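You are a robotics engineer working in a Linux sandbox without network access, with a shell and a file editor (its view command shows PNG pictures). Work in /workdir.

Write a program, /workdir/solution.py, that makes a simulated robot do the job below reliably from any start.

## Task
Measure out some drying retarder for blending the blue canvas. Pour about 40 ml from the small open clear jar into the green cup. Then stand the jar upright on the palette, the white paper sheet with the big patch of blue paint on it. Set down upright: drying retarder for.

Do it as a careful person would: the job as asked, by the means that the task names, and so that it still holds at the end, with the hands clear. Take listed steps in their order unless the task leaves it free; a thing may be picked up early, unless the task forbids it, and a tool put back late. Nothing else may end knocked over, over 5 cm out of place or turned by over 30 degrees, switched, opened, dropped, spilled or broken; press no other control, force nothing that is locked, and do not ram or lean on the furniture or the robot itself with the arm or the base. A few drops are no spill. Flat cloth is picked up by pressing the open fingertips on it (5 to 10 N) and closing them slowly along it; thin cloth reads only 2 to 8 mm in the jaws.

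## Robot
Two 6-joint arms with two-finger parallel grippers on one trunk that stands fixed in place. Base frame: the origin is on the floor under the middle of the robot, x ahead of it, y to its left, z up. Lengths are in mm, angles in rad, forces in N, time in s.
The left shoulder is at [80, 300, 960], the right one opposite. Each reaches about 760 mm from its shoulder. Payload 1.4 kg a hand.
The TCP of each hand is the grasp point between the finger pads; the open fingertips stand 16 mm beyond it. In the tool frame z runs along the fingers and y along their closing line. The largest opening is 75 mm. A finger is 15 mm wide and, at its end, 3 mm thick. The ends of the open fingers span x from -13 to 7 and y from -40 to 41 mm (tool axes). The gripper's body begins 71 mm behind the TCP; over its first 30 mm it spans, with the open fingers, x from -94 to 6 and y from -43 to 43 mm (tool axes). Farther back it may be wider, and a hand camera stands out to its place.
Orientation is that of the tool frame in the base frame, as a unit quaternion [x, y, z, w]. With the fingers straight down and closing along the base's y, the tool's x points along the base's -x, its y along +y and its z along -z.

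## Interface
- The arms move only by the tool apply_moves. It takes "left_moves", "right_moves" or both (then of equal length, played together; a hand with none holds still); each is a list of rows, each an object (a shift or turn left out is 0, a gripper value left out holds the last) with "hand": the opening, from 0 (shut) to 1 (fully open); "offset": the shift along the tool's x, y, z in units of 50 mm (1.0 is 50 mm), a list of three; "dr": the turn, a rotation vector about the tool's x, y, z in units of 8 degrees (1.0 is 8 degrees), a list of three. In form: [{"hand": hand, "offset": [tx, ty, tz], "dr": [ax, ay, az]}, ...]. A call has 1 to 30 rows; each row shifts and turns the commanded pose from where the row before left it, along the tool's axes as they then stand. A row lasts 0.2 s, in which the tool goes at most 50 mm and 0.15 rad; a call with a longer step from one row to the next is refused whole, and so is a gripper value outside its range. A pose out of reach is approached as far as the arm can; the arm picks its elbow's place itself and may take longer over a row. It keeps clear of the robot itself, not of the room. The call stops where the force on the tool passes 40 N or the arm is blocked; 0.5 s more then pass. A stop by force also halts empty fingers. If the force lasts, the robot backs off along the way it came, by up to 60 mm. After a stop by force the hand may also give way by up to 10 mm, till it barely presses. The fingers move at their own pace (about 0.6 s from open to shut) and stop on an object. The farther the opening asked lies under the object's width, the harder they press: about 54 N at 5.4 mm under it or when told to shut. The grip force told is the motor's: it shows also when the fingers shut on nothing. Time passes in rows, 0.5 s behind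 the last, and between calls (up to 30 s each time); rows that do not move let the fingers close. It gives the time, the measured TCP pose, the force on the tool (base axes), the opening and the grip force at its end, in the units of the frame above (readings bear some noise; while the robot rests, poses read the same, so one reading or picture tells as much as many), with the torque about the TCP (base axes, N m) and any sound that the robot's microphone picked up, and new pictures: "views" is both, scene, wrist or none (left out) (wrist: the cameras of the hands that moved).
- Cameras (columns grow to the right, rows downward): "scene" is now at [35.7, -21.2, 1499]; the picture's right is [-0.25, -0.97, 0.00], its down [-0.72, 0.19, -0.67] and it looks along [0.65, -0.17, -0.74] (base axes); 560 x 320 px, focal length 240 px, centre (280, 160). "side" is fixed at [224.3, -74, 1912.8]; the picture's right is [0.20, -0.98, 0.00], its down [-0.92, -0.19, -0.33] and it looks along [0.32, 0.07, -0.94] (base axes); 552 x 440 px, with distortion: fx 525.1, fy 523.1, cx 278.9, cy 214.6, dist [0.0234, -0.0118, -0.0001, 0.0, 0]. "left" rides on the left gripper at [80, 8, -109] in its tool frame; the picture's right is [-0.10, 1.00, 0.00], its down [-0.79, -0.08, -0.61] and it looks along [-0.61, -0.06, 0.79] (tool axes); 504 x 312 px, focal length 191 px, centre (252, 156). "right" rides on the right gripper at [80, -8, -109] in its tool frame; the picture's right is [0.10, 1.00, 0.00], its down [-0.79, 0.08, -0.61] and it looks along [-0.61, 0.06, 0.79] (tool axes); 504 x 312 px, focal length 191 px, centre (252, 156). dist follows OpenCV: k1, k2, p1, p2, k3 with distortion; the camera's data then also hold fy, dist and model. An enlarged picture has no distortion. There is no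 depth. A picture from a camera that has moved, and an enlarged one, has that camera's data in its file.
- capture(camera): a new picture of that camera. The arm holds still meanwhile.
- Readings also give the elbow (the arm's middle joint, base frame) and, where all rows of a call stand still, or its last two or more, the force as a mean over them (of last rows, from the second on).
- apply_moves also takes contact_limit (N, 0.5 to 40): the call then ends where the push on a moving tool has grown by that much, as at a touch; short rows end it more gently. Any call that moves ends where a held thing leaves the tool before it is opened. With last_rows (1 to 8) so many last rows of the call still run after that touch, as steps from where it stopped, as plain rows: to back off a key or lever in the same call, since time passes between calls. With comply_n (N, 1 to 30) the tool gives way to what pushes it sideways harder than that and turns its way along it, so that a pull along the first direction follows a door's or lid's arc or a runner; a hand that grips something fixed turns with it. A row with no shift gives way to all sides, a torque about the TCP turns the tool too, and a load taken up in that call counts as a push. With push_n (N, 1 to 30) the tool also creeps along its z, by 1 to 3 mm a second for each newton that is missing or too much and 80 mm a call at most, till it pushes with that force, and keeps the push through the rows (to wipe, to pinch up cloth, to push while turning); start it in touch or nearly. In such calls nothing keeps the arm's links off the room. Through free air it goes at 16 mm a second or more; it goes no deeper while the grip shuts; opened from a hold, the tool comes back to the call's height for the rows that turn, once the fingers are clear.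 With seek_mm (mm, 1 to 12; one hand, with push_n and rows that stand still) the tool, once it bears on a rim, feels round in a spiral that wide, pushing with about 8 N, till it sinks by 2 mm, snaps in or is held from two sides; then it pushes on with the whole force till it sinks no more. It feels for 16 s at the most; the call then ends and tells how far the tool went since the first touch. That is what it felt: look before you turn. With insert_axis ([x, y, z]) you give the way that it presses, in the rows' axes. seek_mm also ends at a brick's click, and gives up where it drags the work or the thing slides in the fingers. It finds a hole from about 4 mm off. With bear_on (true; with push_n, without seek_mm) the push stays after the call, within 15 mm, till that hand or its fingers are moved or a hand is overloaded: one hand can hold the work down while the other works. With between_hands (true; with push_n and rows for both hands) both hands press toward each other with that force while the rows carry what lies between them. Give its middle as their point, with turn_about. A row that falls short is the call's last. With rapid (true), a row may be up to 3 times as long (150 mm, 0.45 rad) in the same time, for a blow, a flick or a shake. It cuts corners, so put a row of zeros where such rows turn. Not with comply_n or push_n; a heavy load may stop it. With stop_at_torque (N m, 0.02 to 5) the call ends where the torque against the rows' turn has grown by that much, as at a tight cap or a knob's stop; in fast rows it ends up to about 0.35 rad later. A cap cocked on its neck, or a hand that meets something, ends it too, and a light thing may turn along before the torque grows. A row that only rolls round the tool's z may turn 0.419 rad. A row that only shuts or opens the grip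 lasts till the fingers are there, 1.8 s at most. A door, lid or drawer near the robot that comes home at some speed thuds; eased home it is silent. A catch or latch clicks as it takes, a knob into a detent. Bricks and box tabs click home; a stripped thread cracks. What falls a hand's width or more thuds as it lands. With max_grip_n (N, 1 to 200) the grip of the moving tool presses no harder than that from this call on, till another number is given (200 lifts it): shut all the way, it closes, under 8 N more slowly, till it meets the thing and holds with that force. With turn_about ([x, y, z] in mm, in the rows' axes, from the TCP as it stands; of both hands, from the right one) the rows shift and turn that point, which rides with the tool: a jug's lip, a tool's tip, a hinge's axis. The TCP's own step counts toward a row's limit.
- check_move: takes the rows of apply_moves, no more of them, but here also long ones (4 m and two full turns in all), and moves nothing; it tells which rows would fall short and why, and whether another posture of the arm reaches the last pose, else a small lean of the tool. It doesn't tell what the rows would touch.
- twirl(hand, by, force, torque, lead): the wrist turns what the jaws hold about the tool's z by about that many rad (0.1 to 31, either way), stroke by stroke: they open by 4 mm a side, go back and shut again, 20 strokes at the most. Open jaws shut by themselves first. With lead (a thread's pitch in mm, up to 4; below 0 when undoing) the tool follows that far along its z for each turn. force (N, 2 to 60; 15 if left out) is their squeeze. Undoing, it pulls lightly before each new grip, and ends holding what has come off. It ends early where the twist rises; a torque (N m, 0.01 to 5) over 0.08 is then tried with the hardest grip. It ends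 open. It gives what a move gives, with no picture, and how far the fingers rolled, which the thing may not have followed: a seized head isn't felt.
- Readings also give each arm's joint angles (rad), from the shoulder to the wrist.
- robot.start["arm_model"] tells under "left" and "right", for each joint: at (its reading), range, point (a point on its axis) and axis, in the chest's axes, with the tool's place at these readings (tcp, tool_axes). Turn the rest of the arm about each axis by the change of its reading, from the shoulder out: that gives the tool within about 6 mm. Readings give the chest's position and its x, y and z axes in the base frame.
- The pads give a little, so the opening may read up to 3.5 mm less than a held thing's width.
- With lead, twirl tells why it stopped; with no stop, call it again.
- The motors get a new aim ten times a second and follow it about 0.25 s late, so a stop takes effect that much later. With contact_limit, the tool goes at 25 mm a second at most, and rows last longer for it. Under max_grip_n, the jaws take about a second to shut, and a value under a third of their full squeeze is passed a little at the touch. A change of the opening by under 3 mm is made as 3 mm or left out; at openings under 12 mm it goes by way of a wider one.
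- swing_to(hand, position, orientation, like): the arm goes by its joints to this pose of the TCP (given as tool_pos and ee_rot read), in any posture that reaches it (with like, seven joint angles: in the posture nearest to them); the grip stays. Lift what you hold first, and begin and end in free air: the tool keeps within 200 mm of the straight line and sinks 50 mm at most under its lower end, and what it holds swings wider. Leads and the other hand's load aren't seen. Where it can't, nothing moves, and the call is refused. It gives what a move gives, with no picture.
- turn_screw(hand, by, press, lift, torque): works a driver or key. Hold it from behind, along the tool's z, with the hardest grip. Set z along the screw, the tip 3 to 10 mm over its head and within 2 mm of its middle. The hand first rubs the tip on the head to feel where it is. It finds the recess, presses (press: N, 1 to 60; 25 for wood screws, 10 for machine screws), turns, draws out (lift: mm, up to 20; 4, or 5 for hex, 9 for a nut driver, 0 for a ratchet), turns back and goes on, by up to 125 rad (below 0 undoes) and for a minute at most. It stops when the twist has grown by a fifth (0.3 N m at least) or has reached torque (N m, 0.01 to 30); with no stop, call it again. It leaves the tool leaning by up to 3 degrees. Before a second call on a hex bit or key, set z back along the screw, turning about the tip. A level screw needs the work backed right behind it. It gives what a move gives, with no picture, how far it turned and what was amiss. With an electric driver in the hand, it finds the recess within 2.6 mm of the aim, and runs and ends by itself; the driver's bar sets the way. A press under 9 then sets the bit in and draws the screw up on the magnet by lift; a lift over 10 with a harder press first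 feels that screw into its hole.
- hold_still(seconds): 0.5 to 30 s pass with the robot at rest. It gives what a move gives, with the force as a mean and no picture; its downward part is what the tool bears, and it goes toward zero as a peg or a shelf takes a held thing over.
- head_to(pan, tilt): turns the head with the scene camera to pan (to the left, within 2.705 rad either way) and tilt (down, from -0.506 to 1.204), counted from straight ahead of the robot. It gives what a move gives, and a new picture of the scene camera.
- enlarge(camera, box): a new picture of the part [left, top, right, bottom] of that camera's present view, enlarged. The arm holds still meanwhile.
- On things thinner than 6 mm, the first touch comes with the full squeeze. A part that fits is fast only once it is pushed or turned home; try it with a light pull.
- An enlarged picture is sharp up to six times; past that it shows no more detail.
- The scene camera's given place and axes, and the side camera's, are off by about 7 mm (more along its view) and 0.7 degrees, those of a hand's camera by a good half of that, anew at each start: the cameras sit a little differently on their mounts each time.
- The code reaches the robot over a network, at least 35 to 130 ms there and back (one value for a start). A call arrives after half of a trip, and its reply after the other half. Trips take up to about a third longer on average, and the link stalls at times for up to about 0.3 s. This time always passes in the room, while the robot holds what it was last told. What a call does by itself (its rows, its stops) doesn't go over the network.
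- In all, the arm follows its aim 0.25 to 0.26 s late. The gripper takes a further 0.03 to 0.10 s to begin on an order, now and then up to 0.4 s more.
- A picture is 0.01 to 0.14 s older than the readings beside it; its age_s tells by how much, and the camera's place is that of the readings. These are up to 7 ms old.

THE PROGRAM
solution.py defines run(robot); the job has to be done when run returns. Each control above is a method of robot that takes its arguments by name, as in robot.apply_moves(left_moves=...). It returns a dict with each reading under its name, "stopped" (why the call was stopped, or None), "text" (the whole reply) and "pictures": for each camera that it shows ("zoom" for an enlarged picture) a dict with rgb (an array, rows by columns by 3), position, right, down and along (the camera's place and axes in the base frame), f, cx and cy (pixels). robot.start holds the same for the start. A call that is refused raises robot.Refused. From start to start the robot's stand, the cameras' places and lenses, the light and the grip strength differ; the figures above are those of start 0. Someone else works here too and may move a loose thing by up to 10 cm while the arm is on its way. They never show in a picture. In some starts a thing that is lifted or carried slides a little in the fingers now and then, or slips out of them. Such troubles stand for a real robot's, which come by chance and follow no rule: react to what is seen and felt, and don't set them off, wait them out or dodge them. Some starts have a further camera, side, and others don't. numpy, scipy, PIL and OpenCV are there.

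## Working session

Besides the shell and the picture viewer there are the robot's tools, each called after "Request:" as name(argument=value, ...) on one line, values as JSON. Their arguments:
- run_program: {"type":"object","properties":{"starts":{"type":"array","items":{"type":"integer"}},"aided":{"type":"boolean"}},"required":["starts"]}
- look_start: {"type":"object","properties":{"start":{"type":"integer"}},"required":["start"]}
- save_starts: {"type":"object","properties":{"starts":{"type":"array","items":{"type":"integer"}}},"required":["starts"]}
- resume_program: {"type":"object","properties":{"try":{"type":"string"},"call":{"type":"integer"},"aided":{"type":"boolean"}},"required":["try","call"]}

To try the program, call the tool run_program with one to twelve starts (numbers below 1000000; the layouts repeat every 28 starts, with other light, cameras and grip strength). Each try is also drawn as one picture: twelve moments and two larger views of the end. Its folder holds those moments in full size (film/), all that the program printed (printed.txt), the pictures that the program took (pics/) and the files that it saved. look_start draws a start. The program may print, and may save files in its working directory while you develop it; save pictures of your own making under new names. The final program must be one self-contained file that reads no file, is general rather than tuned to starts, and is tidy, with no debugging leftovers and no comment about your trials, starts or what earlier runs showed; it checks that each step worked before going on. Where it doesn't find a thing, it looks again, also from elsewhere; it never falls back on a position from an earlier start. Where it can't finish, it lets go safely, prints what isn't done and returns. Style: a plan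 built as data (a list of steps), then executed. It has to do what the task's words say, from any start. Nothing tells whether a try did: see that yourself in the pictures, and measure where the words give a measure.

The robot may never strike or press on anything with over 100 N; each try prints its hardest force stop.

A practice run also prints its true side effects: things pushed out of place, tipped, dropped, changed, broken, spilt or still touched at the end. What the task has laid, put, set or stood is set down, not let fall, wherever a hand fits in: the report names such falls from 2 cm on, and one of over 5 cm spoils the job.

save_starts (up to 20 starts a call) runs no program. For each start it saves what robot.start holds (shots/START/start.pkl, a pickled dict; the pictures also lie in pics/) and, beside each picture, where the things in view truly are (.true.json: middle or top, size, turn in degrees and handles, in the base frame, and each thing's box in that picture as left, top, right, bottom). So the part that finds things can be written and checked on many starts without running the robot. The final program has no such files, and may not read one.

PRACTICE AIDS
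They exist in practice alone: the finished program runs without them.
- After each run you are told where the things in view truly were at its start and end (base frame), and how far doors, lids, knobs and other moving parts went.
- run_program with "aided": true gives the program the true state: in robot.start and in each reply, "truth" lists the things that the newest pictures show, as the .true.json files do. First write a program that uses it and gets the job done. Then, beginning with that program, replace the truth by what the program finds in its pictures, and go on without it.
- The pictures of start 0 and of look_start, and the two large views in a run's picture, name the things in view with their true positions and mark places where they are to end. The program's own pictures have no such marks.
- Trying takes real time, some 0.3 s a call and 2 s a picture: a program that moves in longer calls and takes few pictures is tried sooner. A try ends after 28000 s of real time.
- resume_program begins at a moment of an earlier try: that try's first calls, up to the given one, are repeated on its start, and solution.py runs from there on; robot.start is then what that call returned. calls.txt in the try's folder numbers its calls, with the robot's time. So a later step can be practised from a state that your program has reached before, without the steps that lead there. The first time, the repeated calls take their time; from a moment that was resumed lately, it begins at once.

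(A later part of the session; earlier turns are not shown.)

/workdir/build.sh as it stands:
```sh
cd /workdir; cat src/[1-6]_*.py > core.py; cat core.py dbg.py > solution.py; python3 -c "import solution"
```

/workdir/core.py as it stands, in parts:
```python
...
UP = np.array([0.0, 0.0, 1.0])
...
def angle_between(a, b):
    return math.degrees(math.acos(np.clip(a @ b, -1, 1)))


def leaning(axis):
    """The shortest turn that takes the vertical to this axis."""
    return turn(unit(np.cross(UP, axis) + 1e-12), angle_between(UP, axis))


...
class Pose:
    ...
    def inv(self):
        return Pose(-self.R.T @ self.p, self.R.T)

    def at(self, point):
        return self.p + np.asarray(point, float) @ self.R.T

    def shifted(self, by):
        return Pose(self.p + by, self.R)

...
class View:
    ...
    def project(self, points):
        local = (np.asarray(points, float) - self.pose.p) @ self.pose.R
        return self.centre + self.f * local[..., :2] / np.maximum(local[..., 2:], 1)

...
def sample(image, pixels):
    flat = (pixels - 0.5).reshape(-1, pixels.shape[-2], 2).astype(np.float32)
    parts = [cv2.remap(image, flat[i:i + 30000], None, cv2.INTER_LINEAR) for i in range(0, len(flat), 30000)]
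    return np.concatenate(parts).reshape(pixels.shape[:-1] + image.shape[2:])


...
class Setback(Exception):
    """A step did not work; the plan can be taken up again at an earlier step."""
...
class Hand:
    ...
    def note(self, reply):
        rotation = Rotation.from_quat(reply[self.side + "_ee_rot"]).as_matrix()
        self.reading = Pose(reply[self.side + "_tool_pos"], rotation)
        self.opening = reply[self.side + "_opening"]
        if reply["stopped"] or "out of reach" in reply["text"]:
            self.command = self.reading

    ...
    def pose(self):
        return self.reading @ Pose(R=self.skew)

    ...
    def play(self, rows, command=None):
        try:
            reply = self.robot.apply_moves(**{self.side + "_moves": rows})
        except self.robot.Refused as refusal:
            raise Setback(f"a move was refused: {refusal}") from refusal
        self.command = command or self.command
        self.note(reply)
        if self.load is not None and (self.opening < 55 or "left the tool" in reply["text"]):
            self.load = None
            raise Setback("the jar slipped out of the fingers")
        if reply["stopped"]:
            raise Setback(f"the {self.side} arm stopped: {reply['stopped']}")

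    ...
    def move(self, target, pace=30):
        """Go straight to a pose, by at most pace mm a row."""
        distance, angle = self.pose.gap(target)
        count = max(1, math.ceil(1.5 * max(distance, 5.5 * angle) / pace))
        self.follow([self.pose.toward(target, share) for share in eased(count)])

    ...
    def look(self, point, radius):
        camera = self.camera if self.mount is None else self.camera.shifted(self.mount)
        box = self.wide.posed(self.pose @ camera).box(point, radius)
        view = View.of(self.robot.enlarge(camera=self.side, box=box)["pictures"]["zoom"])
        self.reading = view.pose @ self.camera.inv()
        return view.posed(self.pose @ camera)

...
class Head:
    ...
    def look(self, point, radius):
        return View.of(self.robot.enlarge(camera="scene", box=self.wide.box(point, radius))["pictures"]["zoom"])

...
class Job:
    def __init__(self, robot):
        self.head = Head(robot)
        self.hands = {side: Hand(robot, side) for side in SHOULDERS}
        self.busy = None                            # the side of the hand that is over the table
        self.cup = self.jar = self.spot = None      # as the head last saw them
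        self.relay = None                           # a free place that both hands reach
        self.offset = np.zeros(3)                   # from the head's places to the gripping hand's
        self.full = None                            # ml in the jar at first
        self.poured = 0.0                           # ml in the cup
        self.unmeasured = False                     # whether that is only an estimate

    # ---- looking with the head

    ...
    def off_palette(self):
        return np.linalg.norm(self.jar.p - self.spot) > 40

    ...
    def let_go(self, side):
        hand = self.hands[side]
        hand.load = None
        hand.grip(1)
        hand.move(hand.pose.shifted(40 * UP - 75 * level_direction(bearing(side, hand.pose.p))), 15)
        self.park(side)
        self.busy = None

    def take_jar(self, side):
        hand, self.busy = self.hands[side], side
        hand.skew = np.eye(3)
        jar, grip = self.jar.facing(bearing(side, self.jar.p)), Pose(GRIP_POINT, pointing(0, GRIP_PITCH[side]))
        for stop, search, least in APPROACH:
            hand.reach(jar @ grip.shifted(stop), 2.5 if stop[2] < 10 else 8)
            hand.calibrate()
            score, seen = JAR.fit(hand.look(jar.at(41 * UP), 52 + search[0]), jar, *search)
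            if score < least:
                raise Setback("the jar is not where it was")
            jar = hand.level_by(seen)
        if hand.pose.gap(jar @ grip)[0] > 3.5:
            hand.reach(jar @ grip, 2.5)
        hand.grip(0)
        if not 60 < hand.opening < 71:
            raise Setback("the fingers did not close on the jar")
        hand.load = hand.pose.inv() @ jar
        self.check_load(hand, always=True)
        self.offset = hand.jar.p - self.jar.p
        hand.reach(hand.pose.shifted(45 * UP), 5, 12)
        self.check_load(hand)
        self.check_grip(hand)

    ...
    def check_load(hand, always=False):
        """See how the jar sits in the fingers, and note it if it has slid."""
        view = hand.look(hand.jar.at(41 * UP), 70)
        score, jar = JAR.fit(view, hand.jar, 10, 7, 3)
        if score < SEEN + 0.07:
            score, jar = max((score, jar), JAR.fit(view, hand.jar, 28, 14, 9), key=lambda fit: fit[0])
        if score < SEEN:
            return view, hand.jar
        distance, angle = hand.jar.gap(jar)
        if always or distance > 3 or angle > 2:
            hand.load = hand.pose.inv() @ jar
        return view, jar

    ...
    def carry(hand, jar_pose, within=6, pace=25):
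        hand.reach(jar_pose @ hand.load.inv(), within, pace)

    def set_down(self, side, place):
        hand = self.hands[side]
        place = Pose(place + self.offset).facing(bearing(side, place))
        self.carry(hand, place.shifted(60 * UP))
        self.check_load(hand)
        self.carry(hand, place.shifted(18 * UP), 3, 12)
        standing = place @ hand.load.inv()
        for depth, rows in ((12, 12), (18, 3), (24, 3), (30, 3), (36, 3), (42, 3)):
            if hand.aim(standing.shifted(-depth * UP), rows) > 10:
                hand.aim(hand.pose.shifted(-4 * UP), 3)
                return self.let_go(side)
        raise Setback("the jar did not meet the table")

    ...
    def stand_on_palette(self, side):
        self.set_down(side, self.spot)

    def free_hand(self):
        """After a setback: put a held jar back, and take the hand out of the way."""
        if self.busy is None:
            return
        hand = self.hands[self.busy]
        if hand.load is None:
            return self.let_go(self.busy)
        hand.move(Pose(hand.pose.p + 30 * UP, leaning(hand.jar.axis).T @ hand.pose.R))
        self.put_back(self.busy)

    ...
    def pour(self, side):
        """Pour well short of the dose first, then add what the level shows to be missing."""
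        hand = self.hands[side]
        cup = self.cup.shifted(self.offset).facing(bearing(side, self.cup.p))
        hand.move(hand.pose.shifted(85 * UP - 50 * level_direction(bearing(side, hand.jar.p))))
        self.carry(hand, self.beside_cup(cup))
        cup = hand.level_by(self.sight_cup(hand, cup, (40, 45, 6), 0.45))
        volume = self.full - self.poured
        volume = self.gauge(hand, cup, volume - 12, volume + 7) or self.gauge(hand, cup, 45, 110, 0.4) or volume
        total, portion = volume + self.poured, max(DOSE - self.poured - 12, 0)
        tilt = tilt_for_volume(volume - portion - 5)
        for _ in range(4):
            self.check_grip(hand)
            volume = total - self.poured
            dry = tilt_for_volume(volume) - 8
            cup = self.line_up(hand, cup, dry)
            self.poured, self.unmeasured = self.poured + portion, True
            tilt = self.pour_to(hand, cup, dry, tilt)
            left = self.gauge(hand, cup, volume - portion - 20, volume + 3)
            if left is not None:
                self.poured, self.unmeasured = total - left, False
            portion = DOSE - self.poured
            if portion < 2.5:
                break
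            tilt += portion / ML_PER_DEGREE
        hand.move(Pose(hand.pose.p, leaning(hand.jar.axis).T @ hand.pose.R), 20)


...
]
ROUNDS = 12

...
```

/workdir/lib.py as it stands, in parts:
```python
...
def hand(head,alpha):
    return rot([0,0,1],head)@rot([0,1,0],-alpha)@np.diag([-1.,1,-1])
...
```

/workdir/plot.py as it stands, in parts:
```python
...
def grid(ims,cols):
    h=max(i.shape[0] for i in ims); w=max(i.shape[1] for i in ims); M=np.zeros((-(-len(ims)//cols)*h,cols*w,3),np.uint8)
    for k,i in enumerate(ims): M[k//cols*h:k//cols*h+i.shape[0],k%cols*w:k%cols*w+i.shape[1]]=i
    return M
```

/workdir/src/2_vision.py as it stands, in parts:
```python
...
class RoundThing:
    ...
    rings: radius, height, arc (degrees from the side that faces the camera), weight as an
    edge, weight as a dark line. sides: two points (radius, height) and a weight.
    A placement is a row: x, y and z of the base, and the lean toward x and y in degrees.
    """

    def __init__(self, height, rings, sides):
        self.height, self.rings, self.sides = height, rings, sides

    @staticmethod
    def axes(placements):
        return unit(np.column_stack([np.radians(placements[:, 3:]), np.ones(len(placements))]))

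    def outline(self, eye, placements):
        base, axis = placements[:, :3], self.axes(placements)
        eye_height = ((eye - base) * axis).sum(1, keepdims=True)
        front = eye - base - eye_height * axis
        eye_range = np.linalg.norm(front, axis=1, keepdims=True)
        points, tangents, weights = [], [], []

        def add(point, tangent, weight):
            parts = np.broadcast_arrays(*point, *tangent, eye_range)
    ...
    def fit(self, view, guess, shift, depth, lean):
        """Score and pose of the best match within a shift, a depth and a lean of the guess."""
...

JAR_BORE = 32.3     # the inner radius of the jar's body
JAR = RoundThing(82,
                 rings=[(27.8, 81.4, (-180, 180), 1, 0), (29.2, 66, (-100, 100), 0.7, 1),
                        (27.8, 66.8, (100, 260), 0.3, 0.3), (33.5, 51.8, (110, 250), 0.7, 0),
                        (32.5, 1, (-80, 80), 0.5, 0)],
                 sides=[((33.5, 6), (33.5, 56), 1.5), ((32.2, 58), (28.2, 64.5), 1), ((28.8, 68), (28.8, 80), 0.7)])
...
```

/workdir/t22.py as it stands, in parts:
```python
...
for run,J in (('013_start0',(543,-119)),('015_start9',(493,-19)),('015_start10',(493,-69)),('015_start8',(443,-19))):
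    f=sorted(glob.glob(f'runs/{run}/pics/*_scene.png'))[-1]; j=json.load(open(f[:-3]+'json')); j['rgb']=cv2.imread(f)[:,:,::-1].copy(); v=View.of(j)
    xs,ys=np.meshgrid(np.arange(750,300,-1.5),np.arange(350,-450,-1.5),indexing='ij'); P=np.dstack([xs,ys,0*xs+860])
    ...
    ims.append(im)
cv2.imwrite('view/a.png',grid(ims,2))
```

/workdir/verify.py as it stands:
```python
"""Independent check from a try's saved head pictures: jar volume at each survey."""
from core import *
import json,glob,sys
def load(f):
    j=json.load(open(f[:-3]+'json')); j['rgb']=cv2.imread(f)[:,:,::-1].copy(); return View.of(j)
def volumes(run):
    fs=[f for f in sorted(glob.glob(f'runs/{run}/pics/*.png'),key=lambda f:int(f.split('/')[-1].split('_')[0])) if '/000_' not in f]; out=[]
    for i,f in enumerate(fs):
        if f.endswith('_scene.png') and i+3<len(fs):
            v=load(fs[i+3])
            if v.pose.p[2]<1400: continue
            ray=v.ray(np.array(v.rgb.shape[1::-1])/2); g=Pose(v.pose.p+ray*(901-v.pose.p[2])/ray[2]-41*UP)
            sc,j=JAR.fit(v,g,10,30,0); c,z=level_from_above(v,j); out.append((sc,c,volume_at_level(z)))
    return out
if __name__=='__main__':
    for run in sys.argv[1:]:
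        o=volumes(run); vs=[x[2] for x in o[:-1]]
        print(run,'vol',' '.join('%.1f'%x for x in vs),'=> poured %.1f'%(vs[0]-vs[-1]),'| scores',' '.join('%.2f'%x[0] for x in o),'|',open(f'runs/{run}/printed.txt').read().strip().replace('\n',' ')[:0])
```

Request:
run_program(starts=[40,41,42,43,44,45,46,47])

```text
start 40: the program ran to its end; ended at 210 s after 154 calls; force stops 0; side effects: none; picture: runs/019_start40/film.png
truly, at the start (base frame, mm): drying retarder jar middle [493.0, -69.0, 901.0], turned 82.0 degrees; mixing cup middle [530.0, 250.0, 910.0], turned 90.0 degrees; palette sheet middle [595.0, -274.0, 862.0], its own corners [[773.0, -312.0, 860.0], [572.0, -93.0, 860.0], [426.0, -237.0, 896.0], [618.0, -454.0, 860.0]], 100% lying open; blue flat brush middle [440.0, 239.0, 866.0], turned -94.0 degrees; reading glasses middle [473.0, 359.0, 876.0], turned 139.0 degrees; glasses right arm middle [477.0, 371.0, 865.0], turned to 0.0 degrees (shut 0.0, open 87.0); glasses left arm middle [491.0, 371.0, 865.0], turned to -0.0 degrees (shut 0.0, open 77.0); blue flat brush bristles middle [433.0, 134.0, 864.0], turned to 0.3 degrees (shut 0.0, open 55.0); drying retarder jar lid middle [565.0, -469.0, 867.0], turned 90.0 degrees; rinse water tub middle [645.0, 381.0, 919.0], turned 147.0 degrees; titanium white paint tube middle [707.0, -498.0, 871.0], turned 78.0 degrees
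truly, at the end (base frame, mm): drying retarder jar middle [551.0, -257.0, 901.0], turned 54.0 degrees; mixing cup middle [530.0, 250.0, 910.0], turned 90.0 degrees; palette sheet middle [595.0, -274.0, 862.0], its own corners [[773.0, -312.0, 860.0], [572.0, -93.0, 860.0], [426.0, -237.0, 897.0], [618.0, -454.0, 860.0]], 100% lying open; reading glasses middle [473.0, 359.0, 876.0], turned 139.0 degrees; glasses right arm middle [477.0, 371.0, 865.0], turned to 0.0 degrees (shut 0.0, open 87.0); glasses left arm middle [491.0, 371.0, 865.0], turned to -0.0 degrees (shut 0.0, open 77.0); drying retarder jar lid middle [565.0, -469.0, 867.0], turned 90.0 degrees; blue flat brush middle [440.0, 239.0, 866.0], turned -94.0 degrees; rinse water tub middle [645.0, 381.0, 919.0], turned 147.0 degrees; clear dust cap middle [662.0, -420.0, 876.0], turned 90.0 degrees; blue flat brush bristles middle [433.0, 134.0, 864.0], turned to 0.3 degrees (shut 0.0, open 55.0); titanium white paint tube middle [707.0, -498.0, 871.0], turned 78.0 degrees; titanium white tube cap middle [725.0, -436.0, 880.0], turned 78.0 degrees
truly, parts that move: glasses right arm turns from 0 (shut) to 87 (open) degrees: 0 at the start, 0 to 0 on the way, 0 at the end; glasses left arm turns from 0 (shut) to 77 (open) degrees: -0 at the start, -0 to -0 on the way, -0 at the end; blue flat brush bristles turns from 0 (shut) to 55 (open) degrees: 0.3 at the start, 0.3 to 0.3 on the way, 0.3 at the end; mist bottle button slides from 0 (shut) to 6 (open) mm: -0 at the start, -0 to -0 on the way, -0 at the end
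Setback: the jar has slid too far in the fingers.
Setback: the jar slipped out of the fingers.
Done: 38 ml are in the green cup and the jar stands on the palette.

start 41: the program ran to its end; ended at 251 s after 187 calls; force stops 0; side effects: none; picture: runs/019_start41/film.png
truly, at the start (base frame, mm): drying retarder jar middle [493.0, -19.0, 901.0], turned 82.0 degrees; mixing cup middle [530.0, 300.0, 910.0], turned 90.0 degrees; palette sheet middle [595.0, -224.0, 862.0], its own corners [[773.0, -262.0, 860.0], [572.0, -43.0, 860.0], [426.0, -187.0, 896.0], [618.0, -404.0, 860.0]], 100% lying open; blue flat brush middle [440.0, 289.0, 866.0], turned -94.0 degrees; blue flat brush bristles middle [433.0, 184.0, 864.0], turned to 0.3 degrees (shut 0.0, open 55.0); reading glasses middle [473.0, 409.0, 876.0], turned 139.0 degrees; drying retarder jar lid middle [565.0, -419.0, 867.0], turned 90.0 degrees; glasses left arm middle [491.0, 421.0, 865.0], turned to -0.0 degrees (shut 0.0, open 77.0); clear dust cap middle [662.0, -370.0, 876.0], turned 90.0 degrees; titanium white tube cap middle [725.0, -386.0, 880.0], turned 78.0 degrees; titanium white paint tube middle [707.0, -448.0, 871.0], turned 78.0 degrees; rinse water tub middle [645.0, 431.0, 919.0], turned 147.0 degrees
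truly, at the end (base frame, mm): drying retarder jar middle [556.0, -202.0, 901.0], turned 65.0 degrees; mixing cup middle [530.0, 300.0, 910.0], turned 90.0 degrees; palette sheet middle [595.0, -224.0, 862.0], its own corners [[773.0, -262.0, 860.0], [572.0, -43.0, 860.0], [426.0, -187.0, 897.0], [618.0, -404.0, 860.0]], 100% lying open; reading glasses middle [473.0, 409.0, 876.0], turned 139.0 degrees; glasses right arm middle [477.0, 421.0, 865.0], turned to 0.0 degrees (shut 0.0, open 87.0); glasses left arm middle [491.0, 421.0, 865.0], turned to -0.0 degrees (shut 0.0, open 77.0); drying retarder jar lid middle [565.0, -419.0, 867.0], turned 90.0 degrees; blue flat brush middle [440.0, 289.0, 866.0], turned -94.0 degrees; rinse water tub middle [645.0, 431.0, 919.0], turned 147.0 degrees; blue flat brush bristles middle [433.0, 184.0, 864.0], turned to 0.3 degrees (shut 0.0, open 55.0); clear dust cap middle [662.0, -370.0, 876.0], turned 90.0 degrees; titanium white paint tube middle [707.0, -448.0, 871.0], turned 78.0 degrees; titanium white tube cap middle [725.0, -386.0, 880.0], turned 78.0 degrees
truly, parts that move: blue flat brush bristles turns from 0 (shut) to 55 (open) degrees: 0.3 at the start, 0.3 to 0.3 on the way, 0.3 at the end; glasses left arm turns from 0 (shut) to 77 (open) degrees: -0 at the start, -0 to -0 on the way, -0 at the end; glasses right arm turns from 0 (shut) to 87 (open) degrees: 0 at the start, 0 to 0 on the way, 0 at the end; mist bottle button slides from 0 (shut) to 6 (open) mm: -0 at the start, -0 to -0 on the way, -0 at the end
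Setback: the jar has slid too far in the fingers.
Setback: the jar has slid too far in the fingers.
Setback: the jar slipped out of the fingers.
Done: 39 ml are in the green cup and the jar stands on the palette.

start 42: the program ran to its end; ended at 184 s after 126 calls; force stops 0; side effects: none; picture: runs/019_start42/film.png
truly, at the start (base frame, mm): drying retarder jar middle [493.0, -69.0, 901.0], turned 82.0 degrees; mixing cup middle [530.0, 250.0, 910.0], turned 90.0 degrees; palette sheet middle [595.0, -274.0, 862.0], its own corners [[773.0, -312.0, 860.0], [572.0, -93.0, 860.0], [426.0, -237.0, 896.0], [618.0, -454.0, 860.0]], 100% lying open; blue flat brush middle [440.0, 239.0, 866.0], turned -94.0 degrees; reading glasses middle [473.0, 359.0, 876.0], turned 139.0 degrees; glasses right arm middle [477.0, 371.0, 865.0], turned to 0.0 degrees (shut 0.0, open 87.0); glasses left arm middle [491.0, 371.0, 865.0], turned to -0.0 degrees (shut 0.0, open 77.0); blue flat brush bristles middle [433.0, 134.0, 864.0], turned to 0.3 degrees (shut 0.0, open 55.0); drying retarder jar lid middle [565.0, -469.0, 867.0], turned 90.0 degrees; clear dust cap middle [662.0, -420.0, 876.0], turned 90.0 degrees; rinse water tub middle [645.0, 381.0, 919.0], turned 147.0 degrees; titanium white tube cap middle [725.0, -436.0, 880.0], turned 78.0 degrees; titanium white paint tube middle [707.0, -498.0, 871.0], turned 78.0 degrees
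truly, at the end (base frame, mm): drying retarder jar middle [561.0, -263.0, 901.0], turned 68.0 degrees; mixing cup middle [530.0, 250.0, 910.0], turned 90.0 degrees; palette sheet middle [595.0, -274.0, 862.0], its own corners [[773.0, -312.0, 860.0], [572.0, -93.0, 860.0], [426.0, -237.0, 897.0], [618.0, -454.0, 860.0]], 100% lying open; reading glasses middle [473.0, 359.0, 876.0], turned 139.0 degrees; glasses right arm middle [477.0, 371.0, 865.0], turned to 0.0 degrees (shut 0.0, open 87.0); glasses left arm middle [491.0, 371.0, 865.0], turned to -0.0 degrees (shut 0.0, open 77.0); drying retarder jar lid middle [565.0, -469.0, 867.0], turned 90.0 degrees; blue flat brush middle [440.0, 239.0, 866.0], turned -94.0 degrees; rinse water tub middle [645.0, 381.0, 919.0], turned 147.0 degrees; clear dust cap middle [662.0, -420.0, 876.0], turned 90.0 degrees; blue flat brush bristles middle [433.0, 134.0, 864.0], turned to 0.3 degrees (shut 0.0, open 55.0); titanium white paint tube middle [707.0, -498.0, 871.0], turned 78.0 degrees; titanium white tube cap middle [725.0, -436.0, 880.0], turned 78.0 degrees
truly, parts that move: glasses right arm turns from 0 (shut) to 87 (open) degrees: 0 at the start, 0 to 0 on the way, 0 at the end; glasses left arm turns from 0 (shut) to 77 (open) degrees: -0 at the start, -0 to -0 on the way, -0 at the end; blue flat brush bristles turns from 0 (shut) to 55 (open) degrees: 0.3 at the start, 0.3 to 0.3 on the way, 0.3 at the end; mist bottle button slides from 0 (shut) to 6 (open) mm: -0 at the start, -0 to -0 on the way, -0 at the end
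Done: 39 ml are in the green cup and the jar stands on the palette.

start 43: the program ran to its end; ended at 274 s after 198 calls; force stops 0; side effects: none; picture: runs/019_start43/film.png
truly, at the start (base frame, mm): drying retarder jar middle [493.0, -19.0, 901.0], turned 82.0 degrees; mixing cup middle [530.0, 300.0, 910.0], turned 90.0 degrees; palette sheet middle [595.0, -224.0, 862.0], its own corners [[773.0, -262.0, 860.0], [572.0, -43.0, 860.0], [426.0, -187.0, 896.0], [618.0, -404.0, 860.0]], 100% lying open; blue flat brush middle [440.0, 289.0, 866.0], turned -94.0 degrees; blue flat brush bristles middle [433.0, 184.0, 864.0], turned to 0.3 degrees (shut 0.0, open 55.0); reading glasses middle [473.0, 409.0, 876.0], turned 139.0 degrees; drying retarder jar lid middle [565.0, -419.0, 867.0], turned 90.0 degrees; glasses left arm middle [491.0, 421.0, 865.0], turned to -0.0 degrees (shut 0.0, open 77.0); clear dust cap middle [662.0, -370.0, 876.0], turned 90.0 degrees; titanium white tube cap middle [725.0, -386.0, 880.0], turned 78.0 degrees; titanium white paint tube middle [707.0, -448.0, 871.0], turned 78.0 degrees; rinse water tub middle [645.0, 431.0, 919.0], turned 147.0 degrees
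truly, at the end (base frame, mm): drying retarder jar middle [558.0, -212.0, 901.0], turned 77.0 degrees; mixing cup middle [530.0, 300.0, 910.0], turned 90.0 degrees; palette sheet middle [598.0, -229.0, 862.0], its own corners [[776.0, -267.0, 860.0], [574.0, -49.0, 860.0], [429.0, -193.0, 897.0], [622.0, -409.0, 860.0]], 100% lying open; reading glasses middle [473.0, 409.0, 876.0], turned 139.0 degrees; glasses right arm middle [477.0, 421.0, 865.0], turned to 0.0 degrees (shut 0.0, open 87.0); glasses left arm middle [491.0, 421.0, 865.0], turned to -0.0 degrees (shut 0.0, open 77.0); blue flat brush middle [440.0, 289.0, 866.0], turned -94.0 degrees; drying retarder jar lid middle [565.0, -419.0, 867.0], turned 90.0 degrees; blue flat brush bristles middle [433.0, 184.0, 864.0], turned to 0.3 degrees (shut 0.0, open 55.0); rinse water tub middle [645.0, 431.0, 919.0], turned 147.0 degrees; clear dust cap middle [668.0, -380.0, 876.0], turned 103.0 degrees; titanium white paint tube middle [707.0, -448.0, 871.0], turned 78.0 degrees; titanium white tube cap middle [725.0, -386.0, 880.0], turned 78.0 degrees
truly, parts that move: blue flat brush bristles turns from 0 (shut) to 55 (open) degrees: 0.3 at the start, 0.3 to 0.3 on the way, 0.3 at the end; glasses left arm turns from 0 (shut) to 77 (open) degrees: -0 at the start, -0 to -0 on the way, -0 at the end; glasses right arm turns from 0 (shut) to 87 (open) degrees: 0 at the start, 0 to 0 on the way, 0 at the end; mist bottle button slides from 0 (shut) to 6 (open) mm: -0 at the start, -0 to -0 on the way, -0 at the end
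Setback: the jar slipped out of the fingers.
Setback: the jar slipped out of the fingers.
Setback: the jar slipped out of the fingers.
Done: 41 ml are in the green cup and the jar stands on the palette.

start 44: the program ran to its end; ended at 170 s after 117 calls; force stops 0; side effects: none; picture: runs/019_start44/film.png
truly, at the start (base frame, mm): drying retarder jar middle [493.0, -69.0, 901.0], turned 82.0 degrees; mixing cup middle [530.0, 250.0, 910.0], turned 90.0 degrees; palette sheet middle [595.0, -274.0, 862.0], its own corners [[773.0, -312.0, 860.0], [572.0, -93.0, 860.0], [426.0, -237.0, 896.0], [618.0, -454.0, 860.0]], 100% lying open; blue flat brush middle [440.0, 239.0, 866.0], turned -94.0 degrees; reading glasses middle [473.0, 359.0, 876.0], turned 139.0 degrees; glasses right arm middle [477.0, 371.0, 865.0], turned to 0.0 degrees (shut 0.0, open 87.0); glasses left arm middle [491.0, 371.0, 865.0], turned to -0.0 degrees (shut 0.0, open 77.0); blue flat brush bristles middle [433.0, 134.0, 864.0], turned to 0.3 degrees (shut 0.0, open 55.0); drying retarder jar lid middle [565.0, -469.0, 867.0], turned 90.0 degrees; rinse water tub middle [645.0, 381.0, 919.0], turned 147.0 degrees; titanium white tube cap middle [725.0, -436.0, 880.0], turned 78.0 degrees; titanium white paint tube middle [707.0, -498.0, 871.0], turned 78.0 degrees
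truly, at the end (base frame, mm): drying retarder jar middle [554.0, -264.0, 901.0], turned 81.0 degrees; mixing cup middle [530.0, 250.0, 910.0], turned 90.0 degrees; palette sheet middle [596.0, -274.0, 862.0], its own corners [[773.0, -313.0, 860.0], [573.0, -93.0, 860.0], [427.0, -237.0, 897.0], [618.0, -454.0, 860.0]], 100% lying open; reading glasses middle [473.0, 359.0, 876.0], turned 139.0 degrees; glasses right arm middle [477.0, 371.0, 865.0], turned to 0.0 degrees (shut 0.0, open 87.0); glasses left arm middle [491.0, 371.0, 865.0], turned to -0.0 degrees (shut 0.0, open 77.0); drying retarder jar lid middle [565.0, -469.0, 867.0], turned 90.0 degrees; blue flat brush middle [440.0, 239.0, 866.0], turned -94.0 degrees; rinse water tub middle [645.0, 381.0, 919.0], turned 147.0 degrees; clear dust cap middle [662.0, -420.0, 876.0], turned 90.0 degrees; blue flat brush bristles middle [433.0, 134.0, 864.0], turned to 0.3 degrees (shut 0.0, open 55.0); titanium white paint tube middle [707.0, -498.0, 871.0], turned 78.0 degrees; titanium white tube cap middle [725.0, -436.0, 880.0], turned 78.0 degrees
truly, parts that move: glasses right arm turns from 0 (shut) to 87 (open) degrees: 0 at the start, 0 to 0 on the way, 0 at the end; glasses left arm turns from 0 (shut) to 77 (open) degrees: -0 at the start, -0 to -0 on the way, -0 at the end; blue flat brush bristles turns from 0 (shut) to 55 (open) degrees: 0.3 at the start, 0.3 to 0.3 on the way, 0.3 at the end; mist bottle button slides from 0 (shut) to 6 (open) mm: -0 at the start, -0 to -0 on the way, -0 at the end
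Done: 42 ml are in the green cup and the jar stands on the palette.

start 45: the program ran to its end; ended at 177 s after 129 calls; force stops 0; side effects: none; picture: runs/019_start45/film.png
truly, at the start (base frame, mm): drying retarder jar middle [493.0, -19.0, 901.0], turned 82.0 degrees; mixing cup middle [530.0, 300.0, 910.0], turned 90.0 degrees; palette sheet middle [595.0, -224.0, 862.0], its own corners [[773.0, -262.0, 860.0], [572.0, -43.0, 860.0], [426.0, -187.0, 896.0], [618.0, -404.0, 860.0]], 100% lying open; blue flat brush middle [440.0, 289.0, 866.0], turned -94.0 degrees; blue flat brush bristles middle [433.0, 184.0, 864.0], turned to 0.3 degrees (shut 0.0, open 55.0); reading glasses middle [473.0, 409.0, 876.0], turned 139.0 degrees; drying retarder jar lid middle [565.0, -419.0, 867.0], turned 90.0 degrees; glasses right arm middle [477.0, 421.0, 865.0], turned to 0.0 degrees (shut 0.0, open 87.0); glasses left arm middle [491.0, 421.0, 865.0], turned to -0.0 degrees (shut 0.0, open 77.0); clear dust cap middle [662.0, -370.0, 876.0], turned 90.0 degrees; titanium white tube cap middle [725.0, -386.0, 880.0], turned 78.0 degrees; titanium white paint tube middle [707.0, -448.0, 871.0], turned 78.0 degrees; rinse water tub middle [645.0, 431.0, 919.0], turned 147.0 degrees
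truly, at the end (base frame, mm): drying retarder jar middle [550.0, -210.0, 901.0], turned 58.0 degrees; mixing cup middle [530.0, 300.0, 910.0], turned 90.0 degrees; palette sheet middle [596.0, -224.0, 862.0], its own corners [[773.0, -263.0, 860.0], [573.0, -43.0, 860.0], [427.0, -186.0, 898.0], [618.0, -404.0, 860.0]], 100% lying open; reading glasses middle [473.0, 409.0, 876.0], turned 139.0 degrees; glasses right arm middle [477.0, 421.0, 865.0], turned to 0.0 degrees (shut 0.0, open 87.0); glasses left arm middle [491.0, 421.0, 865.0], turned to -0.0 degrees (shut 0.0, open 77.0); drying retarder jar lid middle [565.0, -419.0, 867.0], turned 90.0 degrees; blue flat brush middle [440.0, 289.0, 866.0], turned -94.0 degrees; rinse water tub middle [645.0, 431.0, 919.0], turned 147.0 degrees; blue flat brush bristles middle [433.0, 184.0, 864.0], turned to 0.3 degrees (shut 0.0, open 55.0); clear dust cap middle [662.0, -370.0, 876.0], turned 90.0 degrees; titanium white paint tube middle [707.0, -448.0, 871.0], turned 78.0 degrees; titanium white tube cap middle [725.0, -386.0, 880.0], turned 78.0 degrees
truly, parts that move: blue flat brush bristles turns from 0 (shut) to 55 (open) degrees: 0.3 at the start, 0.3 to 0.3 on the way, 0.3 at the end; glasses right arm turns from 0 (shut) to 87 (open) degrees: 0 at the start, 0 to 0 on the way, 0 at the end; glasses left arm turns from 0 (shut) to 77 (open) degrees: -0 at the start, -0 to -0 on the way, -0 at the end; mist bottle button slides from 0 (shut) to 6 (open) mm: -0 at the start, -0 to -0 on the way, -0 at the end
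Done: 42 ml are in the green cup and the jar stands on the palette.

start 46: the program ran to its end; ended at 169 s after 119 calls; force stops 0; side effects: none; picture: runs/019_start46/film.png
truly, at the start (base frame, mm): drying retarder jar middle [493.0, -69.0, 901.0], turned 82.0 degrees; mixing cup middle [530.0, 250.0, 910.0], turned 90.0 degrees; palette sheet middle [595.0, -274.0, 862.0], its own corners [[773.0, -312.0, 860.0], [572.0, -93.0, 860.0], [426.0, -237.0, 896.0], [618.0, -454.0, 860.0]], 100% lying open; blue flat brush middle [440.0, 239.0, 866.0], turned -94.0 degrees; reading glasses middle [473.0, 359.0, 876.0], turned 139.0 degrees; glasses right arm middle [477.0, 371.0, 865.0], turned to 0.0 degrees (shut 0.0, open 87.0); glasses left arm middle [491.0, 371.0, 865.0], turned to -0.0 degrees (shut 0.0, open 77.0); blue flat brush bristles middle [433.0, 134.0, 864.0], turned to 0.3 degrees (shut 0.0, open 55.0); drying retarder jar lid middle [565.0, -469.0, 867.0], turned 90.0 degrees; clear dust cap middle [662.0, -420.0, 876.0], turned 90.0 degrees; rinse water tub middle [645.0, 381.0, 919.0], turned 147.0 degrees; titanium white tube cap middle [725.0, -436.0, 880.0], turned 78.0 degrees; titanium white paint tube middle [707.0, -498.0, 871.0], turned 78.0 degrees
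truly, at the end (base frame, mm): drying retarder jar middle [559.0, -263.0, 901.0], turned 62.0 degrees; mixing cup middle [530.0, 250.0, 910.0], turned 90.0 degrees; palette sheet middle [595.0, -274.0, 862.0], its own corners [[773.0, -312.0, 860.0], [572.0, -93.0, 860.0], [426.0, -237.0, 897.0], [618.0, -454.0, 860.0]], 100% lying open; reading glasses middle [473.0, 359.0, 876.0], turned 139.0 degrees; glasses right arm middle [477.0, 371.0, 865.0], turned to 0.0 degrees (shut 0.0, open 87.0); glasses left arm middle [491.0, 371.0, 865.0], turned to -0.0 degrees (shut 0.0, open 77.0); drying retarder jar lid middle [565.0, -469.0, 867.0], turned 90.0 degrees; blue flat brush middle [440.0, 239.0, 866.0], turned -94.0 degrees; rinse water tub middle [645.0, 381.0, 919.0], turned 147.0 degrees; clear dust cap middle [662.0, -420.0, 876.0], turned 90.0 degrees; blue flat brush bristles middle [433.0, 134.0, 864.0], turned to 0.3 degrees (shut 0.0, open 55.0); titanium white paint tube middle [707.0, -498.0, 871.0], turned 78.0 degrees; titanium white tube cap middle [725.0, -436.0, 880.0], turned 78.0 degrees
truly, parts that move: glasses right arm turns from 0 (shut) to 87 (open) degrees: 0 at the start, 0 to 0 on the way, 0 at the end; glasses left arm turns from 0 (shut) to 77 (open) degrees: -0 at the start, -0 to -0 on the way, -0 at the end; blue flat brush bristles turns from 0 (shut) to 55 (open) degrees: 0.3 at the start, 0.3 to 0.3 on the way, 0.3 at the end; mist bottle button slides from 0 (shut) to 6 (open) mm: -0 at the start, -0 to -0 on the way, -0 at the end
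Done: 39 ml are in the green cup and the jar stands on the palette.

start 47: the program ran to its end; ended at 179 s after 123 calls; force stops 0; side effects: none; picture: runs/019_start47/film.png
truly, at the start (base frame, mm): drying retarder jar middle [493.0, -19.0, 901.0], turned 82.0 degrees; mixing cup middle [530.0, 300.0, 910.0], turned 90.0 degrees; palette sheet middle [595.0, -224.0, 862.0], its own corners [[773.0, -262.0, 860.0], [572.0, -43.0, 860.0], [426.0, -187.0, 896.0], [618.0, -404.0, 860.0]], 100% lying open; blue flat brush middle [440.0, 289.0, 866.0], turned -94.0 degrees; blue flat brush bristles middle [433.0, 184.0, 864.0], turned to 0.3 degrees (shut 0.0, open 55.0); reading glasses middle [473.0, 409.0, 876.0], turned 139.0 degrees; drying retarder jar lid middle [565.0, -419.0, 867.0], turned 90.0 degrees; glasses right arm middle [477.0, 421.0, 865.0], turned to 0.0 degrees (shut 0.0, open 87.0); glasses left arm middle [491.0, 421.0, 865.0], turned to -0.0 degrees (shut 0.0, open 77.0); clear dust cap middle [662.0, -370.0, 876.0], turned 90.0 degrees; titanium white tube cap middle [725.0, -386.0, 880.0], turned 78.0 degrees; titanium white paint tube middle [707.0, -448.0, 871.0], turned 78.0 degrees; rinse water tub middle [645.0, 431.0, 919.0], turned 147.0 degrees
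truly, at the end (base frame, mm): drying retarder jar middle [551.0, -206.0, 901.0], turned 59.0 degrees; mixing cup middle [530.0, 300.0, 910.0], turned 90.0 degrees; palette sheet middle [595.0, -224.0, 862.0], its own corners [[773.0, -262.0, 860.0], [572.0, -43.0, 860.0], [426.0, -187.0, 898.0], [618.0, -404.0, 860.0]], 100% lying open; reading glasses middle [473.0, 409.0, 876.0], turned 139.0 degrees; glasses right arm middle [477.0, 421.0, 865.0], turned to 0.0 degrees (shut 0.0, open 87.0); glasses left arm middle [491.0, 421.0, 865.0], turned to -0.0 degrees (shut 0.0, open 77.0); blue flat brush middle [440.0, 289.0, 866.0], turned -94.0 degrees; drying retarder jar lid middle [565.0, -419.0, 867.0], turned 90.0 degrees; rinse water tub middle [645.0, 431.0, 919.0], turned 147.0 degrees; blue flat brush bristles middle [433.0, 184.0, 864.0], turned to 0.3 degrees (shut 0.0, open 55.0); clear dust cap middle [662.0, -370.0, 876.0], turned 90.0 degrees; titanium white paint tube middle [707.0, -448.0, 871.0], turned 78.0 degrees; titanium white tube cap middle [725.0, -386.0, 880.0], turned 78.0 degrees
truly, parts that move: blue flat brush bristles turns from 0 (shut) to 55 (open) degrees: 0.3 at the start, 0.3 to 0.3 on the way, 0.3 at the end; glasses right arm turns from 0 (shut) to 87 (open) degrees: 0 at the start, 0 to 0 on the way, 0 at the end; glasses left arm turns from 0 (shut) to 77 (open) degrees: -0 at the start, -0 to -0 on the way, -0 at the end; mist bottle button slides from 0 (shut) to 6 (open) mm: -0 at the start, -0 to -0 on the way, -0 at the end
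Done: 39 ml are in the green cup and the jar stands on the palette.
```

```bash
cd /workdir && python3 verify.py 019_start4{0..7}; ls runs/019_start43/ runs/019_start43/film | tr '\n' ' '; python3 - <<'EOF'
import glob,cv2,json,numpy as np
from plot import grid
from verify import load
from core import *
ims=[]
for run in ('019_start43','019_start41'):
    fs=[f for f in sorted(glob.glob(f'runs/{run}/pics/*_scene.png')) if '/000_' not in f]
    for f in fs:
        v=load(f); xs,ys=np.meshgrid(np.arange(720,400,-1.4),np.arange(60,-400,-1.4),indexing='ij')
        im=sample(v.rgb,v.project(np.dstack([xs,ys,0*xs+860])))[:,:,::-1].copy(); cv2.putText(im,run[-2:]+' '+f.split('/')[-1][:3],(4,14),0,.5,(0,0,255),1); ims.append(im)
cv2.imwrite('view/a.png',grid(ims,4))
EOF
```

```text
019_start40 vol 82.2 44.2 44.2 => poured 38.0 | scores 0.46 0.45 0.45 0.54 | 
019_start41 vol 87.5 48.2 47.8 48.5 => poured 39.0 | scores 0.47 0.48 0.50 0.45 0.52 | 
019_start42 vol 82.6 44.5 => poured 38.0 | scores 0.46 0.47 0.49 | 
019_start43 vol 104.5 103.5 104.9 63.9 63.2 => poured 41.3 | scores 0.43 0.44 0.42 0.40 0.45 0.53 | 
019_start44 vol 98.6 55.0 => poured 43.6 | scores 0.44 0.45 0.51 | 
019_start45 vol 88.1 44.2 => poured 43.9 | scores 0.43 0.44 0.54 | 
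019_start46 vol 87.2 46.8 => poured 40.3 | scores 0.41 0.42 0.48 | 
019_start47 vol 87.2 48.8 => poured 38.3 | scores 0.41 0.42 0.51 | 
runs/019_start43/: calls.txt film film.png pics printed.txt solution.py  runs/019_start43/film: 00_0s.png 01_17s.png 02_42s.png 03_56s.png 04_74s.png 05_91s.png 06_115s.png 07_136s.png 08_169s.png 09_199s.png 10_245s.png 11_274s.png 
```

View /workdir/view/a.png

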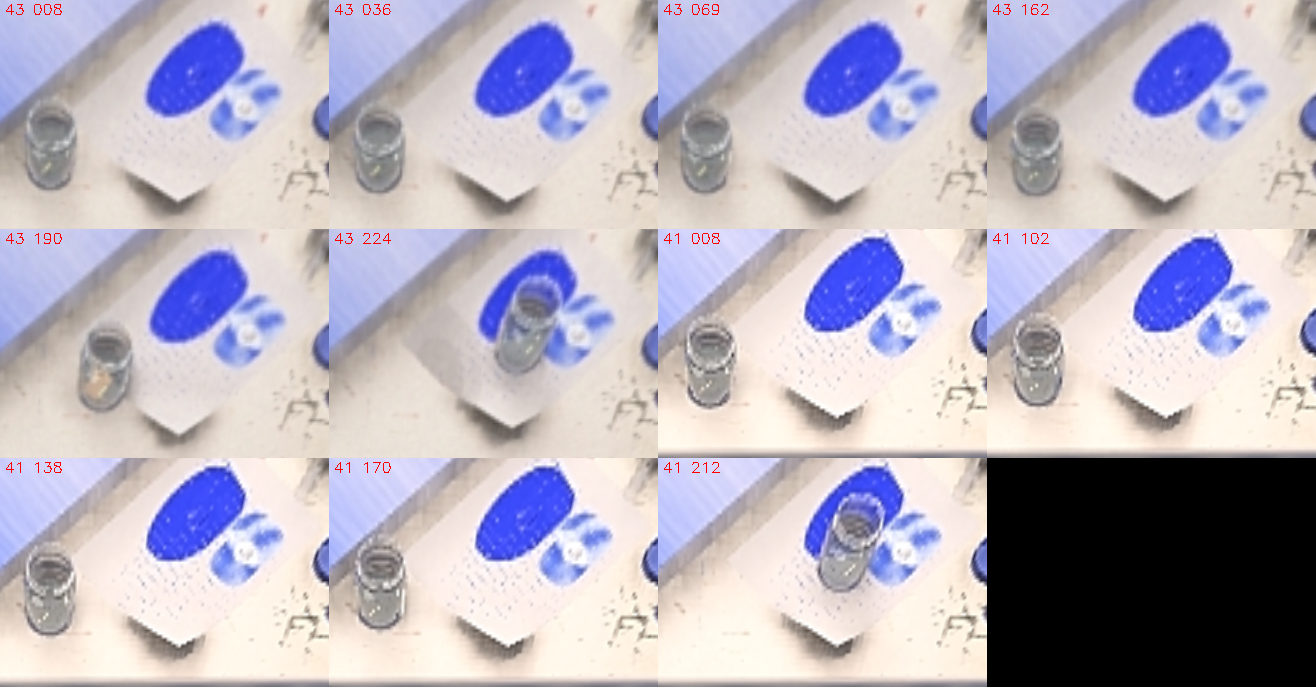

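```bash
cd /workdir && cp solution.py good_v1.py && python3 - <<'EOF'
def edit(path,pairs):
    s=open(path).read()
    for a,b in pairs:
        assert a in s,a; s=s.replace(a,b)
    open(path,'w').write(s)
edit('src/4_robot.py',[
("""        self.command = command or self.command
        self.note(reply)
        if self.load is not None and (self.opening < 55 or "left the tool" in reply["text"]):
            self.load = None
            raise Setback("the jar slipped out of the fingers")
""","""        self.command, opening = command or self.command, self.opening
        self.note(reply)
        if self.load is not None and (self.opening < 45 or "left the tool" in reply["text"]):
            self.load = None
            raise Setback("the jar slipped out of the fingers")
        if self.load is not None and self.opening < NECK_WIDTH <= opening:
            self.load = self.load @ Pose((self.load.inv().p[2] - NECK_HEIGHT) * UP)
            raise Setback("the jar has slid down to its neck")
"""),
])
edit('src/2_vision.py',[
("JAR_BORE = 32.3     # the inner radius of the jar's body\n","JAR_BORE = 32.3                     # the inner radius of the jar's body\nNECK_WIDTH, NECK_HEIGHT = 59, 76\n"),
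])
edit('src/5_job.py',[
("""        self.unmeasured = False                     # whether that is only an estimate
""","""        self.unmeasured = False                     # whether that is only an estimate
        self.placed = False                         # whether the jar was set down on the palette
"""),
("return np.linalg.norm(self.jar.p - self.spot) > 40","return not self.placed or np.linalg.norm(self.jar.p - self.spot) > 40"),
("hand, self.busy = self.hands[side], side","hand, self.busy, self.placed = self.hands[side], side, False"),
("hand.pose.shifted(45 * UP), 5, 12)","hand.pose.shifted(35 * UP), 5, 12)"),
("hand.move(hand.pose.shifted(85 * UP - 50","hand.move(hand.pose.shifted(95 * UP - 50"),
("""            score, jar = max((score, jar), JAR.fit(view, hand.jar, 28, 14, 9), key=lambda fit: fit[0])
""","""            wider = JAR.fit(hand.look(hand.jar.at(30 * UP), 100), hand.jar, 38, 16, 9)
            score, jar = max((score, jar), wider, key=lambda fit: fit[0])
"""),
("""    def set_down(self, side, place):
""","""    def clearance(self, hand):
        \"\"\"How high the held jar is above the table.\"\"\"
        return hand.jar.p[2] - (self.jar.p + self.offset)[2]

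    def set_down(self, side, place):
        \"\"\"Lower the jar until the table holds the hand up against its command, then let go.\"\"\"
"""),
("self.carry(hand, place.shifted(60 * UP))","self.carry(hand, place.shifted(np.clip(self.clearance(hand), 35, 60) * UP), 6, 18)"),
("self.carry(hand, place.shifted(18 * UP), 3, 12)","self.carry(hand, place.shifted(16 * UP), 3, 12)"),
("""        self.set_down(side, self.spot)
""","""        self.set_down(side, self.spot)
        self.placed = True
"""),
("""        if hand.load is None:
            return self.let_go(self.busy)
        hand.move(Pose(hand.pose.p + 30 * UP, leaning(hand.jar.axis).T @ hand.pose.R))
""","""        if hand.load is None or self.clearance(hand) < 10:
            return self.let_go(self.busy)
        if angle_between(UP, hand.jar.axis) > 15:
            self.straighten(hand, 30)
"""),
("""    def clearance(self""","""    @staticmethod
    def straighten(hand, rise):
        hand.move(Pose(hand.pose.p + rise * UP, leaning(hand.jar.axis).T @ hand.pose.R), 20)

    def clearance(self"""),
("""        hand.move(Pose(hand.pose.p, leaning(hand.jar.axis).T @ hand.pose.R), 20)
""","""        self.straighten(hand, 0)
"""),
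])
edit('src/6_plan.py',[("ROUNDS = 12","ROUNDS = 16")])
EOF
sh build.sh; cp core.py solution.py; sed -n '/def park/,/def line_up/p' src/5_job.py
```

```text
    def park(self, side):
        hand, out = self.hands[side], np.sign(SHOULDERS[side][1])
        hand.move(hand.pose.shifted(max(0, 985 - hand.pose.p[2]) * UP), 45)
        hand.move(Pose([340, out * 450, 1050], pointing(out * 28, 55)), 45)

    def clear_view(self):
        for side, hand in self.hands.items():
            hand.calibrate()
            self.park(side)

    def let_go(self, side):
        hand = self.hands[side]
        hand.load = None
        hand.grip(1)
        hand.move(hand.pose.shifted(40 * UP - 75 * level_direction(bearing(side, hand.pose.p))), 15)
        self.park(side)
        self.busy = None

    def take_jar(self, side):
        hand, self.busy, self.placed = self.hands[side], side, False
        hand.skew = np.eye(3)
        jar, grip = self.jar.facing(bearing(side, self.jar.p)), Pose(GRIP_POINT, pointing(0, GRIP_PITCH[side]))
        for stop, search, least in APPROACH:
            hand.reach(jar @ grip.shifted(stop), 2.5 if stop[2] < 10 else 8)
            hand.calibrate()
            score, seen = JAR.fit(hand.look(jar.at(41 * UP), 52 + search[0]), jar, *search)
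            if score < least:
                raise Setback("the jar is not where it was")
            jar = hand.level_by(seen)
        if hand.pose.gap(jar @ grip)[0] > 3.5:
            hand.reach(jar @ grip, 2.5)
        hand.grip(0)
        if not 60 < hand.opening < 71:
            raise Setback("the fingers did not close on the jar")
        hand.load = hand.pose.inv() @ jar
        self.check_load(hand, always=True)
        self.offset = hand.jar.p - self.jar.p
        hand.reach(hand.pose.shifted(35 * UP), 5, 12)
        self.check_load(hand)
        self.check_grip(hand)

    @staticmethod
    def check_grip(hand):
        if np.linalg.norm(hand.load.inv().p - GRIP_POINT) > 15:
            raise Setback("the jar has slid too far in the fingers")

    @staticmethod
    def check_load(hand, always=False):
        """See how the jar sits in the fingers, and note it if it has slid."""
        view = hand.look(hand.jar.at(41 * UP), 70)
        score, jar = JAR.fit(view, hand.jar, 10, 7, 3)
        if score < SEEN + 0.07:
            wider = JAR.fit(hand.look(hand.jar.at(30 * UP), 100), hand.jar, 38, 16, 9)
            score, jar = max((score, jar), wider, key=lambda fit: fit[0])
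        if score < SEEN:
            return view, hand.jar
        distance, angle = hand.jar.gap(jar)
        if always or distance > 3 or angle > 2:
            hand.load = hand.pose.inv() @ jar
        return view, jar

    @staticmethod
    def carry(hand, jar_pose, within=6, pace=25):
        hand.reach(jar_pose @ hand.load.inv(), within, pace)

    @staticmethod
    def straighten(hand, rise):
        hand.move(Pose(hand.pose.p + rise * UP, leaning(hand.jar.axis).T @ hand.pose.R), 20)

    def clearance(self, hand):
        """How high the held jar is above the table."""
        return hand.jar.p[2] - (self.jar.p + self.offset)[2]

    def set_down(self, side, place):
        """Lower the jar until the table holds the hand up against its command, then let go."""
        hand = self.hands[side]
        place = Pose(place + self.offset).facing(bearing(side, place))
        self.carry(hand, place.shifted(np.clip(self.clearance(hand), 35, 60) * UP), 6, 18)
        self.check_load(hand)
        self.carry(hand, place.shifted(16 * UP), 3, 12)
        standing = place @ hand.load.inv()
        for depth, rows in ((12, 12), (18, 3), (24, 3), (30, 3), (36, 3), (42, 3)):
            if hand.aim(standing.shifted(-depth * UP), rows) > 10:
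                hand.aim(hand.pose.shifted(-4 * UP), 3)
                return self.let_go(side)
        raise Setback("the jar did not meet the table")

    def put_back(self, side):
        self.set_down(side, self.jar.p)

    def pass_on(self, side):
        self.set_down(side, self.relay)

    def stand_on_palette(self, side):
        self.set_down(side, self.spot)
        self.placed = True

    def free_hand(self):
        """After a setback: put a held jar back, and take the hand out of the way."""
        if self.busy is None:
            return
        hand = self.hands[self.busy]
        if hand.load is None or self.clearance(hand) < 10:
            return self.let_go(self.busy)
        if angle_between(UP, hand.jar.axis) > 15:
            self.straighten(hand, 30)
        self.put_back(self.busy)

    # ---- pouring

    @staticmethod
    def over_cup(cup, tilt):
        """The jar's pose at a tilt, with its lip over the cup and its body clear of the rim."""
        t = math.radians(max(tilt, 1))
        under = min(6 / math.sin(t) + 38 / math.tan(t), 82 * math.cos(t) + 6 * math.sin(t))
        clearance = np.interp(tilt, (20, 45, 70), (38, 28, 18))
        lip, tipped = np.array([-9, 0, CUP.height + max(under + clearance, 37)]), turn([0, 1, 0], tilt)
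        spout = Pose(lip - tipped @ LIP, tipped @ turn(UP, -POUR_SIDE))
        return cup @ Pose(R=turn(UP, POUR_HEADING + POUR_SIDE)) @ spout

    @staticmethod
    def beside_cup(cup):
        return cup @ Pose([-100, -105, CUP.height + 35], turn(UP, -12) @ turn([0, 1, 0], CARRY_TILT))

    def tip(self, hand, cup, start, end, degrees_per_row):
        count = max(1, math.ceil(1.5 * abs(end - start) / degrees_per_row))
        hand.follow([self.over_cup(cup, start + share * (end - start)) @ hand.load.inv() for share in eased(count)])

    @staticmethod
    def sight_cup(hand, cup, search, least):
        view = hand.look(cup.at(50 * UP), 65 + search[0])
        score, seen = CUP.fit(view, cup, *search)
        if score < least or cup_cover(view, seen) < 0.9:
            raise Setback("the cup is not where it was")
        return seen

    def gauge(self, hand, cup, least, most, sure=SEEN):
        """The ml in the held jar, between two bounds, or None if the level doesn't show."""
        self.carry(hand, self.beside_cup(cup), 3)
        hand.rest(1)
        contrast, level = level_in_hand(*self.check_load(hand), level_of_volume(least), level_of_volume(most))
        return volume_at_level(level) if contrast > sure else None

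    def line_up(self, hand, cup, dry):
```

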